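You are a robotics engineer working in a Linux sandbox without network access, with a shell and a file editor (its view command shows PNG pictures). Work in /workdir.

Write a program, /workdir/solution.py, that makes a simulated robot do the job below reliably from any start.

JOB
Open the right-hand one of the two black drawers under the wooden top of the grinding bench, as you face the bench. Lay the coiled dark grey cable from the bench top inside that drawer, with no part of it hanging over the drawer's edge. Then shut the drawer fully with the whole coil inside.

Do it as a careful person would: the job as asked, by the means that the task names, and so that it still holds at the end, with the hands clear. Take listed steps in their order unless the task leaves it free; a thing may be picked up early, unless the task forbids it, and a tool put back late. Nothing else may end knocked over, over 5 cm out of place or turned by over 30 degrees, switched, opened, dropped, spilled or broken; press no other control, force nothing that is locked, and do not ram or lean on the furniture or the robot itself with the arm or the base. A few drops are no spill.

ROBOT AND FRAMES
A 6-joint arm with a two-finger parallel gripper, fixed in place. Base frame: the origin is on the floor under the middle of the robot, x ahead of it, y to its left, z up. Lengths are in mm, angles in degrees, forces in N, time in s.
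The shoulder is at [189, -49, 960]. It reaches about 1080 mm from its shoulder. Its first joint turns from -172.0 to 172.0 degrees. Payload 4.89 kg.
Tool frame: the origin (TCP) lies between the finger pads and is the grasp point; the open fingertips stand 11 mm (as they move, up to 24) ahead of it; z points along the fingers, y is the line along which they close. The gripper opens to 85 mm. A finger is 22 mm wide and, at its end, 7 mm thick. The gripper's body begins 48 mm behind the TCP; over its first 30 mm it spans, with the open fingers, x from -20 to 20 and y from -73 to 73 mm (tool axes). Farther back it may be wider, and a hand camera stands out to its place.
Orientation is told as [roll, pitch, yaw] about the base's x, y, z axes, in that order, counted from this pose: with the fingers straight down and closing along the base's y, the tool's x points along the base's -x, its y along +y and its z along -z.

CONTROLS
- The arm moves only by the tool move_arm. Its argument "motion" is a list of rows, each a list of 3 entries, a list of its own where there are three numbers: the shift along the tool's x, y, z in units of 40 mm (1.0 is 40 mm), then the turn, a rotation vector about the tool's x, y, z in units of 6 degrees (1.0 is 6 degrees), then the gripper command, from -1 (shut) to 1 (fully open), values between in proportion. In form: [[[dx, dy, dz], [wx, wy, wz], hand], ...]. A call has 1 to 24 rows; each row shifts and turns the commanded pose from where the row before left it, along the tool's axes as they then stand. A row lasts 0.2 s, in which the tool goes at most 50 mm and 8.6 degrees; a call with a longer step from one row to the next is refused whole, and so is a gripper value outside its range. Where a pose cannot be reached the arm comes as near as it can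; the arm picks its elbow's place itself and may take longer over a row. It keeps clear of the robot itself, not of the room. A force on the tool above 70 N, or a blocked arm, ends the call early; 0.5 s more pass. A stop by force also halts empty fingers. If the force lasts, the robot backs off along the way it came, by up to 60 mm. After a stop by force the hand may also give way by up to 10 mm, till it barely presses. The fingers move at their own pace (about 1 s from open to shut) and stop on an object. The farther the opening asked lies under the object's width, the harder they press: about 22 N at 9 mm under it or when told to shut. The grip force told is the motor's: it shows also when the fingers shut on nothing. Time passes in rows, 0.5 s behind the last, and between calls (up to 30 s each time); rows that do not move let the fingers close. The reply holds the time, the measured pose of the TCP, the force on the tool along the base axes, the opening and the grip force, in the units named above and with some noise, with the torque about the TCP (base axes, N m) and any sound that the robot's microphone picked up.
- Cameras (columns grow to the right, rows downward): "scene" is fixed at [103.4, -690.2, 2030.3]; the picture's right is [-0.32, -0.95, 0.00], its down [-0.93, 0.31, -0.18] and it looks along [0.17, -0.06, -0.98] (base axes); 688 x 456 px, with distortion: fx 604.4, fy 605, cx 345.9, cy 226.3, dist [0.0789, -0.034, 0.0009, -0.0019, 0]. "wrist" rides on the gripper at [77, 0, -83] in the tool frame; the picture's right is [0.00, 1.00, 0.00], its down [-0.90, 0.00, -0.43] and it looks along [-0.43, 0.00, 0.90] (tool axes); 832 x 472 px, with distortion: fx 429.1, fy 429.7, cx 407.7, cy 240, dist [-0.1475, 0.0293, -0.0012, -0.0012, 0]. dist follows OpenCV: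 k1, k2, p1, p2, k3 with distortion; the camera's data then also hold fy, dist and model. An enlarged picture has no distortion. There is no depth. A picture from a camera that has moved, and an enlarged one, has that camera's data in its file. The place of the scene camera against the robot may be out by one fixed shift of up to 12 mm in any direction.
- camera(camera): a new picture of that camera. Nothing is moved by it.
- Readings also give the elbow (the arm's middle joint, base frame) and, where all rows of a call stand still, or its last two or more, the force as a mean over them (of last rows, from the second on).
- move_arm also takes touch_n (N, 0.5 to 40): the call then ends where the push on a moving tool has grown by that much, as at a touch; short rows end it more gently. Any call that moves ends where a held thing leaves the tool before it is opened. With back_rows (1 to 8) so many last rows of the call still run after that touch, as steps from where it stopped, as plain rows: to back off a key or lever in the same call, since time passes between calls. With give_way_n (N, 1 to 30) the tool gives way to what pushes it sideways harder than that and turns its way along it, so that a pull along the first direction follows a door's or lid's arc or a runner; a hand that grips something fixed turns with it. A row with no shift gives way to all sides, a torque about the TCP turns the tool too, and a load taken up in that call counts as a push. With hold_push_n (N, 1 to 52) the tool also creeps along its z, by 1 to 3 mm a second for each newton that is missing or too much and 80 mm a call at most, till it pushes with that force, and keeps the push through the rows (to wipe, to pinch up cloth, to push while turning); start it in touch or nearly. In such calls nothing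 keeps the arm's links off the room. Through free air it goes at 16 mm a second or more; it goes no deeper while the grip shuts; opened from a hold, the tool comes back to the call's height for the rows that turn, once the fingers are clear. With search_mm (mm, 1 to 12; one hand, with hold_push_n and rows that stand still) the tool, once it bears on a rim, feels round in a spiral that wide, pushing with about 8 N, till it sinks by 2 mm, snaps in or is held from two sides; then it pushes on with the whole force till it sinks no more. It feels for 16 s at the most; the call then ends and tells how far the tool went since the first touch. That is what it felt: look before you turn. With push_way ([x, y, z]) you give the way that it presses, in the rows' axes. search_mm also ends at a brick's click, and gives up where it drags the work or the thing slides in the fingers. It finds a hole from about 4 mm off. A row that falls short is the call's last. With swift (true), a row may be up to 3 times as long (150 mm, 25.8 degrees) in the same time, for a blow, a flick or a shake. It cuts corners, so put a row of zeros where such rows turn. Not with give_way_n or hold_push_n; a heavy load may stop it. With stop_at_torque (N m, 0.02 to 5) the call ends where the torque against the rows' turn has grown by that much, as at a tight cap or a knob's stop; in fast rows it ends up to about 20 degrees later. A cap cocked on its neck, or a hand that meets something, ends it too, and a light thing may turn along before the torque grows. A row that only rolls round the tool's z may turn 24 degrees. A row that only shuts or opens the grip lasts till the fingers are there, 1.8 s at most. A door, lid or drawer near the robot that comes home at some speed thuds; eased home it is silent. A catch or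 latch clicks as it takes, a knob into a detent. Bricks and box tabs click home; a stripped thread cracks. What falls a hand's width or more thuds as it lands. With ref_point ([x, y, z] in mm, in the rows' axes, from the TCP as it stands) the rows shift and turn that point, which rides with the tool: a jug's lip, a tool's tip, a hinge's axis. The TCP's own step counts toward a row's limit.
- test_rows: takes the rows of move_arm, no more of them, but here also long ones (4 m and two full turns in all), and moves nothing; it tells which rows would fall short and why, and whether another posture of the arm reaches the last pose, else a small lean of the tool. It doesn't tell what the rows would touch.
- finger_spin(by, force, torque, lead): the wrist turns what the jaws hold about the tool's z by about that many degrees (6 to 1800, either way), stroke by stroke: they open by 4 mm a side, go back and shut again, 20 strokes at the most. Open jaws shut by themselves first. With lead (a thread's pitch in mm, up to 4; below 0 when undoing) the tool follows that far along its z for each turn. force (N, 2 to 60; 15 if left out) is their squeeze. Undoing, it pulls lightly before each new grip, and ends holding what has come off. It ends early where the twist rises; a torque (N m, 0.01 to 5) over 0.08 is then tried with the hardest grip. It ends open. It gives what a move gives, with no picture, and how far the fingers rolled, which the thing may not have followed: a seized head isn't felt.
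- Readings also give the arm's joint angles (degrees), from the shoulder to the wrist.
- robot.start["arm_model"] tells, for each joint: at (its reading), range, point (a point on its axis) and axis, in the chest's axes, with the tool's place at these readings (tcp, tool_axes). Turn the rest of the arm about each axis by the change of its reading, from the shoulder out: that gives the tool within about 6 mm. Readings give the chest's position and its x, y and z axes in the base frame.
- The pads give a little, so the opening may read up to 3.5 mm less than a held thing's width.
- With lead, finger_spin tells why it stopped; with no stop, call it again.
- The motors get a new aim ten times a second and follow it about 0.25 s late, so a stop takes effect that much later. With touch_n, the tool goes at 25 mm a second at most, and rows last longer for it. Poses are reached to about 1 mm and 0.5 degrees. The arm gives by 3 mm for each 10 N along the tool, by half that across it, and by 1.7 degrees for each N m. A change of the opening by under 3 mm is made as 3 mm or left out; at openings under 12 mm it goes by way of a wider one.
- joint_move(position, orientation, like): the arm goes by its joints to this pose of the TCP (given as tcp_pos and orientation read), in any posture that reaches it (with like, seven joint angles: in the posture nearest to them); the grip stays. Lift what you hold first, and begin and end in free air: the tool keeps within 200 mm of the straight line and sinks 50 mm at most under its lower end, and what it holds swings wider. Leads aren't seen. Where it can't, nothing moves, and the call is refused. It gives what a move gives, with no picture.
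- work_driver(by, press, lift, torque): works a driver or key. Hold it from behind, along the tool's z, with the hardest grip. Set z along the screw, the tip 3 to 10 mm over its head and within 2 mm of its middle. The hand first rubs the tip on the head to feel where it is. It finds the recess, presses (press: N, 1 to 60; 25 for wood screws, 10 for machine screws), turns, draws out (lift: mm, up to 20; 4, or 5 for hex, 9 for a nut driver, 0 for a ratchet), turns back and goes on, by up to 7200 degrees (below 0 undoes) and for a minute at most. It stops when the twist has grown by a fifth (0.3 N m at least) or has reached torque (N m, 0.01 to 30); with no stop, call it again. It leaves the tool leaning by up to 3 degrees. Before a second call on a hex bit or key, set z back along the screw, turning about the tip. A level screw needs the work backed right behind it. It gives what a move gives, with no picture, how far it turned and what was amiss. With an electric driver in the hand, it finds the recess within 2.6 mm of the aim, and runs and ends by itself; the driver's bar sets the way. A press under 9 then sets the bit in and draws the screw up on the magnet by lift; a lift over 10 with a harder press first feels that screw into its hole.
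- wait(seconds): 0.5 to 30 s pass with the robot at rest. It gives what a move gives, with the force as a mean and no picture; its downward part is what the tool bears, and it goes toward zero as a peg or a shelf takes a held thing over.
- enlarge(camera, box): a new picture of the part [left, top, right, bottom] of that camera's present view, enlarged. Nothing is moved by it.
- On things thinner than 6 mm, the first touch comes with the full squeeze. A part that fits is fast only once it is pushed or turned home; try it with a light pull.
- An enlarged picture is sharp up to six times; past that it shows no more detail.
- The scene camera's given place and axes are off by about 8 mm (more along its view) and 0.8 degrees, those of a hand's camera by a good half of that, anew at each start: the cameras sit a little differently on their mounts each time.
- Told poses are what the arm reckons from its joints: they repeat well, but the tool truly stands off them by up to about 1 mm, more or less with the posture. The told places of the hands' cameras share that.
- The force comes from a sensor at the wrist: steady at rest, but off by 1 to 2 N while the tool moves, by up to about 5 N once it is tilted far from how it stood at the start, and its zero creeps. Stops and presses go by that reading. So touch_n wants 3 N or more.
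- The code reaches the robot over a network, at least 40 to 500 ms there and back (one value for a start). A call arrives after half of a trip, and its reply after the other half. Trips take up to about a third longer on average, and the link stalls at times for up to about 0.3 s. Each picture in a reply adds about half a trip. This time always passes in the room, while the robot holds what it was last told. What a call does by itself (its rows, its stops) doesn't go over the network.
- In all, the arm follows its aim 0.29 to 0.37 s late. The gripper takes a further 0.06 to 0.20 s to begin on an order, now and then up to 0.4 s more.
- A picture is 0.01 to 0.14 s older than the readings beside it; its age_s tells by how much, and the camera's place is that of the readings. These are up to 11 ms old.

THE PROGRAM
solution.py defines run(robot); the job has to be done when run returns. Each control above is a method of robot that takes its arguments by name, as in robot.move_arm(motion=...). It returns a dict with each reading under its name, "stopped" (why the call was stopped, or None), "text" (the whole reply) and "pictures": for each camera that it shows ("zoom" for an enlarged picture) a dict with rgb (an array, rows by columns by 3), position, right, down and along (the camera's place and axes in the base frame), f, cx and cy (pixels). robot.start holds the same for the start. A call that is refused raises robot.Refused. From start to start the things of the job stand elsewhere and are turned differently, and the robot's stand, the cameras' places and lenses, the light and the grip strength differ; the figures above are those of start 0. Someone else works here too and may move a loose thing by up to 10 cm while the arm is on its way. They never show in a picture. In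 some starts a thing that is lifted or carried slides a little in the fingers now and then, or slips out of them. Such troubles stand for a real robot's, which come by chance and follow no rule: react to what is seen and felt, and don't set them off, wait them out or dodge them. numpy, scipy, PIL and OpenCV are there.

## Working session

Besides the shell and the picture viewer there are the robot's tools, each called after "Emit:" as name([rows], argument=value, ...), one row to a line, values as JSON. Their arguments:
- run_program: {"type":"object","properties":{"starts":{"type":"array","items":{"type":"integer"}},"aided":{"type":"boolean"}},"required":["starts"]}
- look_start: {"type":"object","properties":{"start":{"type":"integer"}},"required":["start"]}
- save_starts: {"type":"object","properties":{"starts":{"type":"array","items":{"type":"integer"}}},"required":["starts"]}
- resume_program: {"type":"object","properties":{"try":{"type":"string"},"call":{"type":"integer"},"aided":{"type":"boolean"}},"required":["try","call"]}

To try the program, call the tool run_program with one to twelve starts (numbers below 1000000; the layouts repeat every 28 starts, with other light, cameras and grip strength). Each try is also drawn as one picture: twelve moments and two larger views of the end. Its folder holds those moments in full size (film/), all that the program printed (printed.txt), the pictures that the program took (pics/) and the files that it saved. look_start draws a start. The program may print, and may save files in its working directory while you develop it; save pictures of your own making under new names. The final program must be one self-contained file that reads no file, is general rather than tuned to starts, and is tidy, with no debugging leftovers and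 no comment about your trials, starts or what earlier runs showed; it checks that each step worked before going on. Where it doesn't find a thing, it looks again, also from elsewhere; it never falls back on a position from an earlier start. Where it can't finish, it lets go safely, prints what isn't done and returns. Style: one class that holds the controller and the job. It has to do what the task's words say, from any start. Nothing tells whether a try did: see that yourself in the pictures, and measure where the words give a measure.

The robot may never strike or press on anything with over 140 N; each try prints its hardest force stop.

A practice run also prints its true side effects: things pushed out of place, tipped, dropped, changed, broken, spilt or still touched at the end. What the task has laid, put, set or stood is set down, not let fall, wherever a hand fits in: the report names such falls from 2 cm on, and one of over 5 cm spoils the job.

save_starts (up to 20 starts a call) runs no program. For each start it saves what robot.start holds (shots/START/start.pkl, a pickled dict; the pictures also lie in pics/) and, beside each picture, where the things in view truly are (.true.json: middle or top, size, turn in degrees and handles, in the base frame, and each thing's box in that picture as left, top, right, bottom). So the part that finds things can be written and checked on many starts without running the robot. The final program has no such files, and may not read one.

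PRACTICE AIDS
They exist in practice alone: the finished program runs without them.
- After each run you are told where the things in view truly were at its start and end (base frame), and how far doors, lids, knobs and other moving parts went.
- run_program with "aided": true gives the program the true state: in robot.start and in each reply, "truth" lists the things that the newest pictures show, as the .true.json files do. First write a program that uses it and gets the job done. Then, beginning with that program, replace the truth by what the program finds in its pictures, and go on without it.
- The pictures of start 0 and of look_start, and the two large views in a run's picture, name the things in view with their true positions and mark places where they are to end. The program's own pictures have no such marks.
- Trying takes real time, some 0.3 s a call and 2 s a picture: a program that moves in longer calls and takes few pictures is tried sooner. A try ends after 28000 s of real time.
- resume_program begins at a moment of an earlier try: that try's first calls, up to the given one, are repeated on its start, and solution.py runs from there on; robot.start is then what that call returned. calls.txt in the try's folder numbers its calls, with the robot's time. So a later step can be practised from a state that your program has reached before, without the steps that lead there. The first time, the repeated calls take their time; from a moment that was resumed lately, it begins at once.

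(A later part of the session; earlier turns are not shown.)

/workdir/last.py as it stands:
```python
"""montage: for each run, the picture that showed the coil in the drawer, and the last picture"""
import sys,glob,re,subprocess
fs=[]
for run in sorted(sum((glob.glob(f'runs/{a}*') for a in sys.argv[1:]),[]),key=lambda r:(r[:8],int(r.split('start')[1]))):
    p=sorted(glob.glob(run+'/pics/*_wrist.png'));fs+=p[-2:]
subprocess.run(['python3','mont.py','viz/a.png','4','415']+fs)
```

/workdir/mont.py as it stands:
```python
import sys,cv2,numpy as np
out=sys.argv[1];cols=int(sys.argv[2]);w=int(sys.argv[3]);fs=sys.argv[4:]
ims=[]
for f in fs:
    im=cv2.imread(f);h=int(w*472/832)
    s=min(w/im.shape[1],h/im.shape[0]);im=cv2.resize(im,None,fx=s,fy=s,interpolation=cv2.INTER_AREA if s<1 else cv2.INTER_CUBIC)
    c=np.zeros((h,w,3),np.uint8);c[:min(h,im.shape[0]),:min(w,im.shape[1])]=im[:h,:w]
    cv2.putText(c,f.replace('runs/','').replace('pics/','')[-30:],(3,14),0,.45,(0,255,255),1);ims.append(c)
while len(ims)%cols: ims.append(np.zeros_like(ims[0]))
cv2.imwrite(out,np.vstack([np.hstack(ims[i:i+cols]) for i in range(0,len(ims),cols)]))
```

Emit:
run_program(starts=[304,305,306,307,5021,7344,12345,40404,77777,123456,555555,987654])

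```text
start 304: the program ran to its end; ended at 146 s after 68 calls; force stops 0; side effects: none; picture: runs/032_start304/film.png
truly, at the start (base frame, mm): right grinding bench drawer middle [537.0, -861.0, 778.0], slid to 0.0 (shut 0.0, open 415.0); coiled grey lead middle [580.0, -802.0, 911.0], turned 89.0 degrees
truly, at the end (base frame, mm): right grinding bench drawer middle [537.0, -861.0, 778.0], slid to -0.0 (shut 0.0, open 415.0); cordless drill middle [458.0, -1029.0, 1011.0], turned 65.0 degrees
truly, parts that move: right grinding bench drawer slides from 0 (shut) to 415 (open) mm: 0 at the start, 0 to 287.1 on the way, -0 at the end
The coil lies in the right-hand drawer, and the drawer is shut.

start 305: the program ran to its end; ended at 155 s after 66 calls; force stops 0; side effects: none; picture: runs/032_start305/film.png
truly, at the start (base frame, mm): right grinding bench drawer middle [879.0, 638.0, 778.0], slid to 0.0 (shut 0.0, open 415.0); coiled grey lead middle [610.0, 789.0, 911.0], turned -131.0 degrees
truly, at the end (base frame, mm): right grinding bench drawer middle [879.0, 638.0, 778.0], slid to 0.1 (shut 0.0, open 415.0)
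truly, parts that move: right grinding bench drawer slides from 0 (shut) to 415 (open) mm: 0 at the start, 0 to 286.5 on the way, 0.1 at the end; bench grinder wheels turns from 0 (shut) to 180 (open) degrees: 0 at the start, 0 to 0 on the way, 0 at the end; left grinding bench drawer slides from 0 (shut) to 415 (open) mm: 0 at the start, 0 to 0 on the way, 0 at the end
The coil lies in the right-hand drawer, and the drawer is shut.

start 306: the program ran to its end; ended at 167 s after 75 calls; force stops 0; side effects: none; picture: runs/032_start306/film.png
truly, at the start (base frame, mm): right grinding bench drawer middle [395.0, -932.0, 778.0], slid to 0.0 (shut 0.0, open 415.0); coiled grey lead middle [429.0, -869.0, 911.0], turned -126.0 degrees
truly, at the end (base frame, mm): right grinding bench drawer middle [395.0, -932.0, 778.0], slid to -0.0 (shut 0.0, open 415.0); masking tape middle [619.0, -653.0, 912.0], turned 45.0 degrees
truly, parts that move: right grinding bench drawer slides from 0 (shut) to 415 (open) mm: 0 at the start, 0 to 288.1 on the way, -0 at the end
The coil lies in the right-hand drawer, and the drawer is shut.

start 307: the program ran to its end; ended at 164 s after 75 calls; force stops 0; side effects: none; picture: runs/032_start307/film.png
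truly, at the start (base frame, mm): right grinding bench drawer middle [396.0, -932.0, 778.0], slid to 0.0 (shut 0.0, open 415.0); coiled grey lead middle [330.0, -805.0, 911.0], turned -51.0 degrees
truly, at the end (base frame, mm): right grinding bench drawer middle [396.0, -932.0, 778.0], slid to -0.0 (shut 0.0, open 415.0); masking tape middle [612.0, -754.0, 912.0], turned 45.0 degrees
truly, parts that move: right grinding bench drawer slides from 0 (shut) to 415 (open) mm: 0 at the start, 0 to 287.5 on the way, -0 at the end
The coil lies in the right-hand drawer, and the drawer is shut.

start 5021: the program ran to its end; ended at 176 s after 77 calls; force stops 0; side effects: none; picture: runs/032_start5021/film.png
truly, at the start (base frame, mm): right grinding bench drawer middle [431.0, -896.0, 778.0], slid to 0.0 (shut 0.0, open 415.0); coiled grey lead middle [450.0, -795.0, 911.0], turned 14.0 degrees
truly, at the end (base frame, mm): right grinding bench drawer middle [431.0, -896.0, 778.0], slid to 0.0 (shut 0.0, open 415.0)
truly, parts that move: right grinding bench drawer slides from 0 (shut) to 415 (open) mm: 0 at the start, 0 to 287.5 on the way, 0 at the end
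The coil lies in the right-hand drawer, and the drawer is shut.

start 7344: the program ran to its end; ended at 158 s after 65 calls; force stops 0; side effects: none; picture: runs/032_start7344/film.png
truly, at the start (base frame, mm): right grinding bench drawer middle [889.0, -229.0, 778.0], slid to 0.0 (shut 0.0, open 415.0); coiled grey lead middle [977.0, -139.0, 911.0], turned -35.0 degrees; masking tape middle [850.0, 223.0, 912.0], turned 90.0 degrees
truly, at the end (base frame, mm): right grinding bench drawer middle [889.0, -229.0, 778.0], slid to -0.0 (shut 0.0, open 415.0); cordless drill middle [952.0, -404.0, 1011.0], turned 110.0 degrees
truly, parts that move: right grinding bench drawer slides from 0 (shut) to 415 (open) mm: 0 at the start, 0 to 287.7 on the way, -0 at the end
The coil lies in the right-hand drawer, and the drawer is shut.

start 12345: the program ran to its end; ended at 157 s after 65 calls; force stops 0; side effects: none; picture: runs/032_start12345/film.png
truly, at the start (base frame, mm): right grinding bench drawer middle [879.0, 638.0, 778.0], slid to 0.0 (shut 0.0, open 415.0); coiled grey lead middle [610.0, 789.0, 911.0], turned -131.0 degrees
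truly, at the end (base frame, mm): right grinding bench drawer middle [879.0, 638.0, 778.0], slid to -0.0 (shut 0.0, open 415.0)
truly, parts that move: right grinding bench drawer slides from 0 (shut) to 415 (open) mm: 0 at the start, 0 to 285.8 on the way, -0 at the end; bench grinder wheels turns from 0 (shut) to 180 (open) degrees: 0 at the start, 0 to 0 on the way, 0 at the end; bench grinder switch turns from -7 (shut) to 7 (open) degrees: -7 at the start, -7 to -7 on the way, -7 at the end; left grinding bench drawer slides from 0 (shut) to 415 (open) mm: 0 at the start, 0 to 0 on the way, 0 at the end
The coil lies in the right-hand drawer, and the drawer is shut.

start 40404: the program ran to its end; ended at 154 s after 64 calls; force stops 0; side effects: none; picture: runs/032_start40404/film.png
truly, at the start (base frame, mm): right grinding bench drawer middle [431.0, -967.0, 778.0], slid to 0.0 (shut 0.0, open 415.0); coiled grey lead middle [399.0, -870.0, 911.0], turned -107.0 degrees
truly, at the end (base frame, mm): right grinding bench drawer middle [431.0, -967.0, 778.0], slid to 0.0 (shut 0.0, open 415.0); masking tape middle [578.0, -719.0, 912.0], turned 45.0 degrees
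truly, parts that move: right grinding bench drawer slides from 0 (shut) to 415 (open) mm: 0 at the start, 0 to 288.4 on the way, 0 at the end
The coil lies in the right-hand drawer, and the drawer is shut.

start 77777: the program ran to its end; ended at 178 s after 81 calls; force stops 0; side effects: none; picture: runs/032_start77777/film.png
truly, at the start (base frame, mm): right grinding bench drawer middle [395.0, -861.0, 778.0], slid to 0.0 (shut 0.0, open 415.0); coiled grey lead middle [340.0, -753.0, 911.0], turned 115.0 degrees; masking tape middle [510.0, -581.0, 912.0], turned 45.0 degrees; hand brush middle [863.0, -297.0, 939.0], turned 50.0 degrees
truly, at the end (base frame, mm): right grinding bench drawer middle [395.0, -861.0, 778.0], slid to 0.0 (shut 0.0, open 415.0); masking tape middle [510.0, -581.0, 912.0], turned 45.0 degrees
truly, parts that move: right grinding bench drawer slides from 0 (shut) to 415 (open) mm: 0 at the start, 0 to 287.8 on the way, 0 at the end
The coil lies in the right-hand drawer, and the drawer is shut.

start 123456: the program ran to its end; ended at 148 s after 68 calls; force stops 0; side effects: none; picture: runs/032_start123456/film.png
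truly, at the start (base frame, mm): right grinding bench drawer middle [229.0, 988.0, 778.0], slid to 0.0 (shut 0.0, open 415.0); coiled grey lead middle [57.0, 867.0, 911.0], turned -48.0 degrees
truly, at the end (base frame, mm): right grinding bench drawer middle [229.0, 988.0, 778.0], slid to 0.0 (shut 0.0, open 415.0); cordless drill middle [405.0, 1051.0, 1011.0], turned -160.0 degrees
truly, parts that move: right grinding bench drawer slides from 0 (shut) to 415 (open) mm: 0 at the start, 0 to 286.8 on the way, 0 at the end
The coil lies in the right-hand drawer, and the drawer is shut.

start 555555: the program ran to its end; ended at 168 s after 76 calls; force stops 0; side effects: none; picture: runs/032_start555555/film.png
truly, at the start (base frame, mm): right grinding bench drawer middle [396.0, -932.0, 778.0], slid to 0.0 (shut 0.0, open 415.0); coiled grey lead middle [455.0, -688.0, 911.0], turned -133.0 degrees
truly, at the end (base frame, mm): right grinding bench drawer middle [396.0, -932.0, 778.0], slid to 0.0 (shut 0.0, open 415.0); cordless drill middle [316.0, -1100.0, 1011.0], turned 65.0 degrees
truly, parts that move: right grinding bench drawer slides from 0 (shut) to 415 (open) mm: 0 at the start, 0 to 287 on the way, 0 at the end
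The coil lies in the right-hand drawer, and the drawer is shut.

start 987654: the program ran to its end; ended at 193 s after 76 calls; force stops 0; side effects: none; picture: runs/032_start987654/film.png
truly, at the start (base frame, mm): right grinding bench drawer middle [431.0, -896.0, 778.0], slid to 0.0 (shut 0.0, open 415.0); coiled grey lead middle [605.0, -781.0, 911.0], turned 35.0 degrees; masking tape middle [546.0, -617.0, 912.0], turned 45.0 degrees
truly, at the end (base frame, mm): right grinding bench drawer middle [431.0, -896.0, 778.0], slid to 0.0 (shut 0.0, open 415.0); masking tape middle [546.0, -617.0, 912.0], turned 45.0 degrees; cordless drill middle [352.0, -1065.0, 1011.0], turned 65.0 degrees
truly, parts that move: right grinding bench drawer slides from 0 (shut) to 415 (open) mm: 0 at the start, 0 to 287.4 on the way, 0 at the end; left grinding bench drawer slides from 0 (shut) to 415 (open) mm: 0 at the start, 0 to 0 on the way, 0 at the end
The coil lies in the right-hand drawer, and the drawer is shut.
```

```bash
cd /workdir; timeout 60 python3 last.py 032; cmp solution.py runs/032_start304/solution.py && echo same; grep -nE "open\(|pickle|truth|import os|savez|imwrite" solution.py
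```

```text
same
```

View /workdir/viz/a.png

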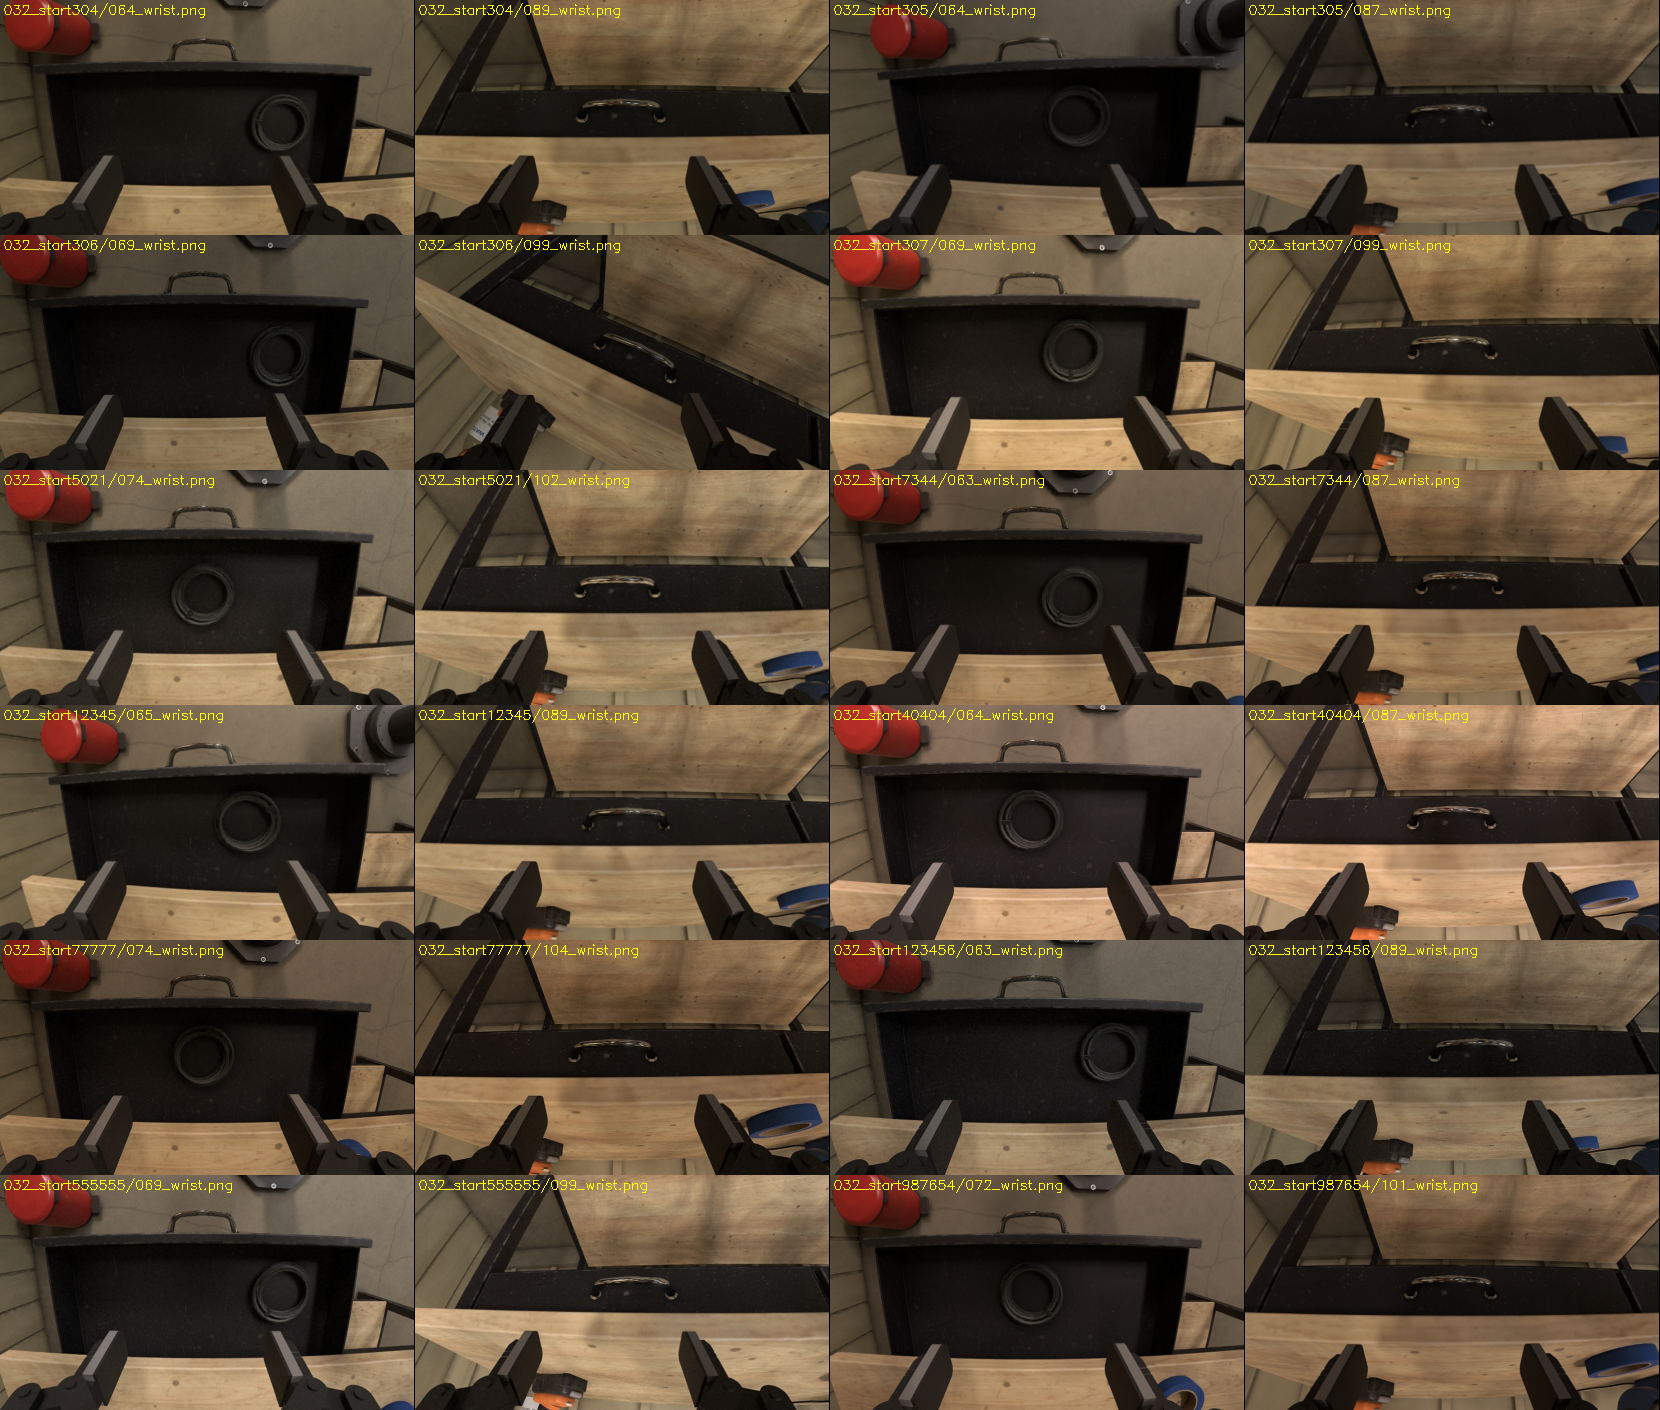

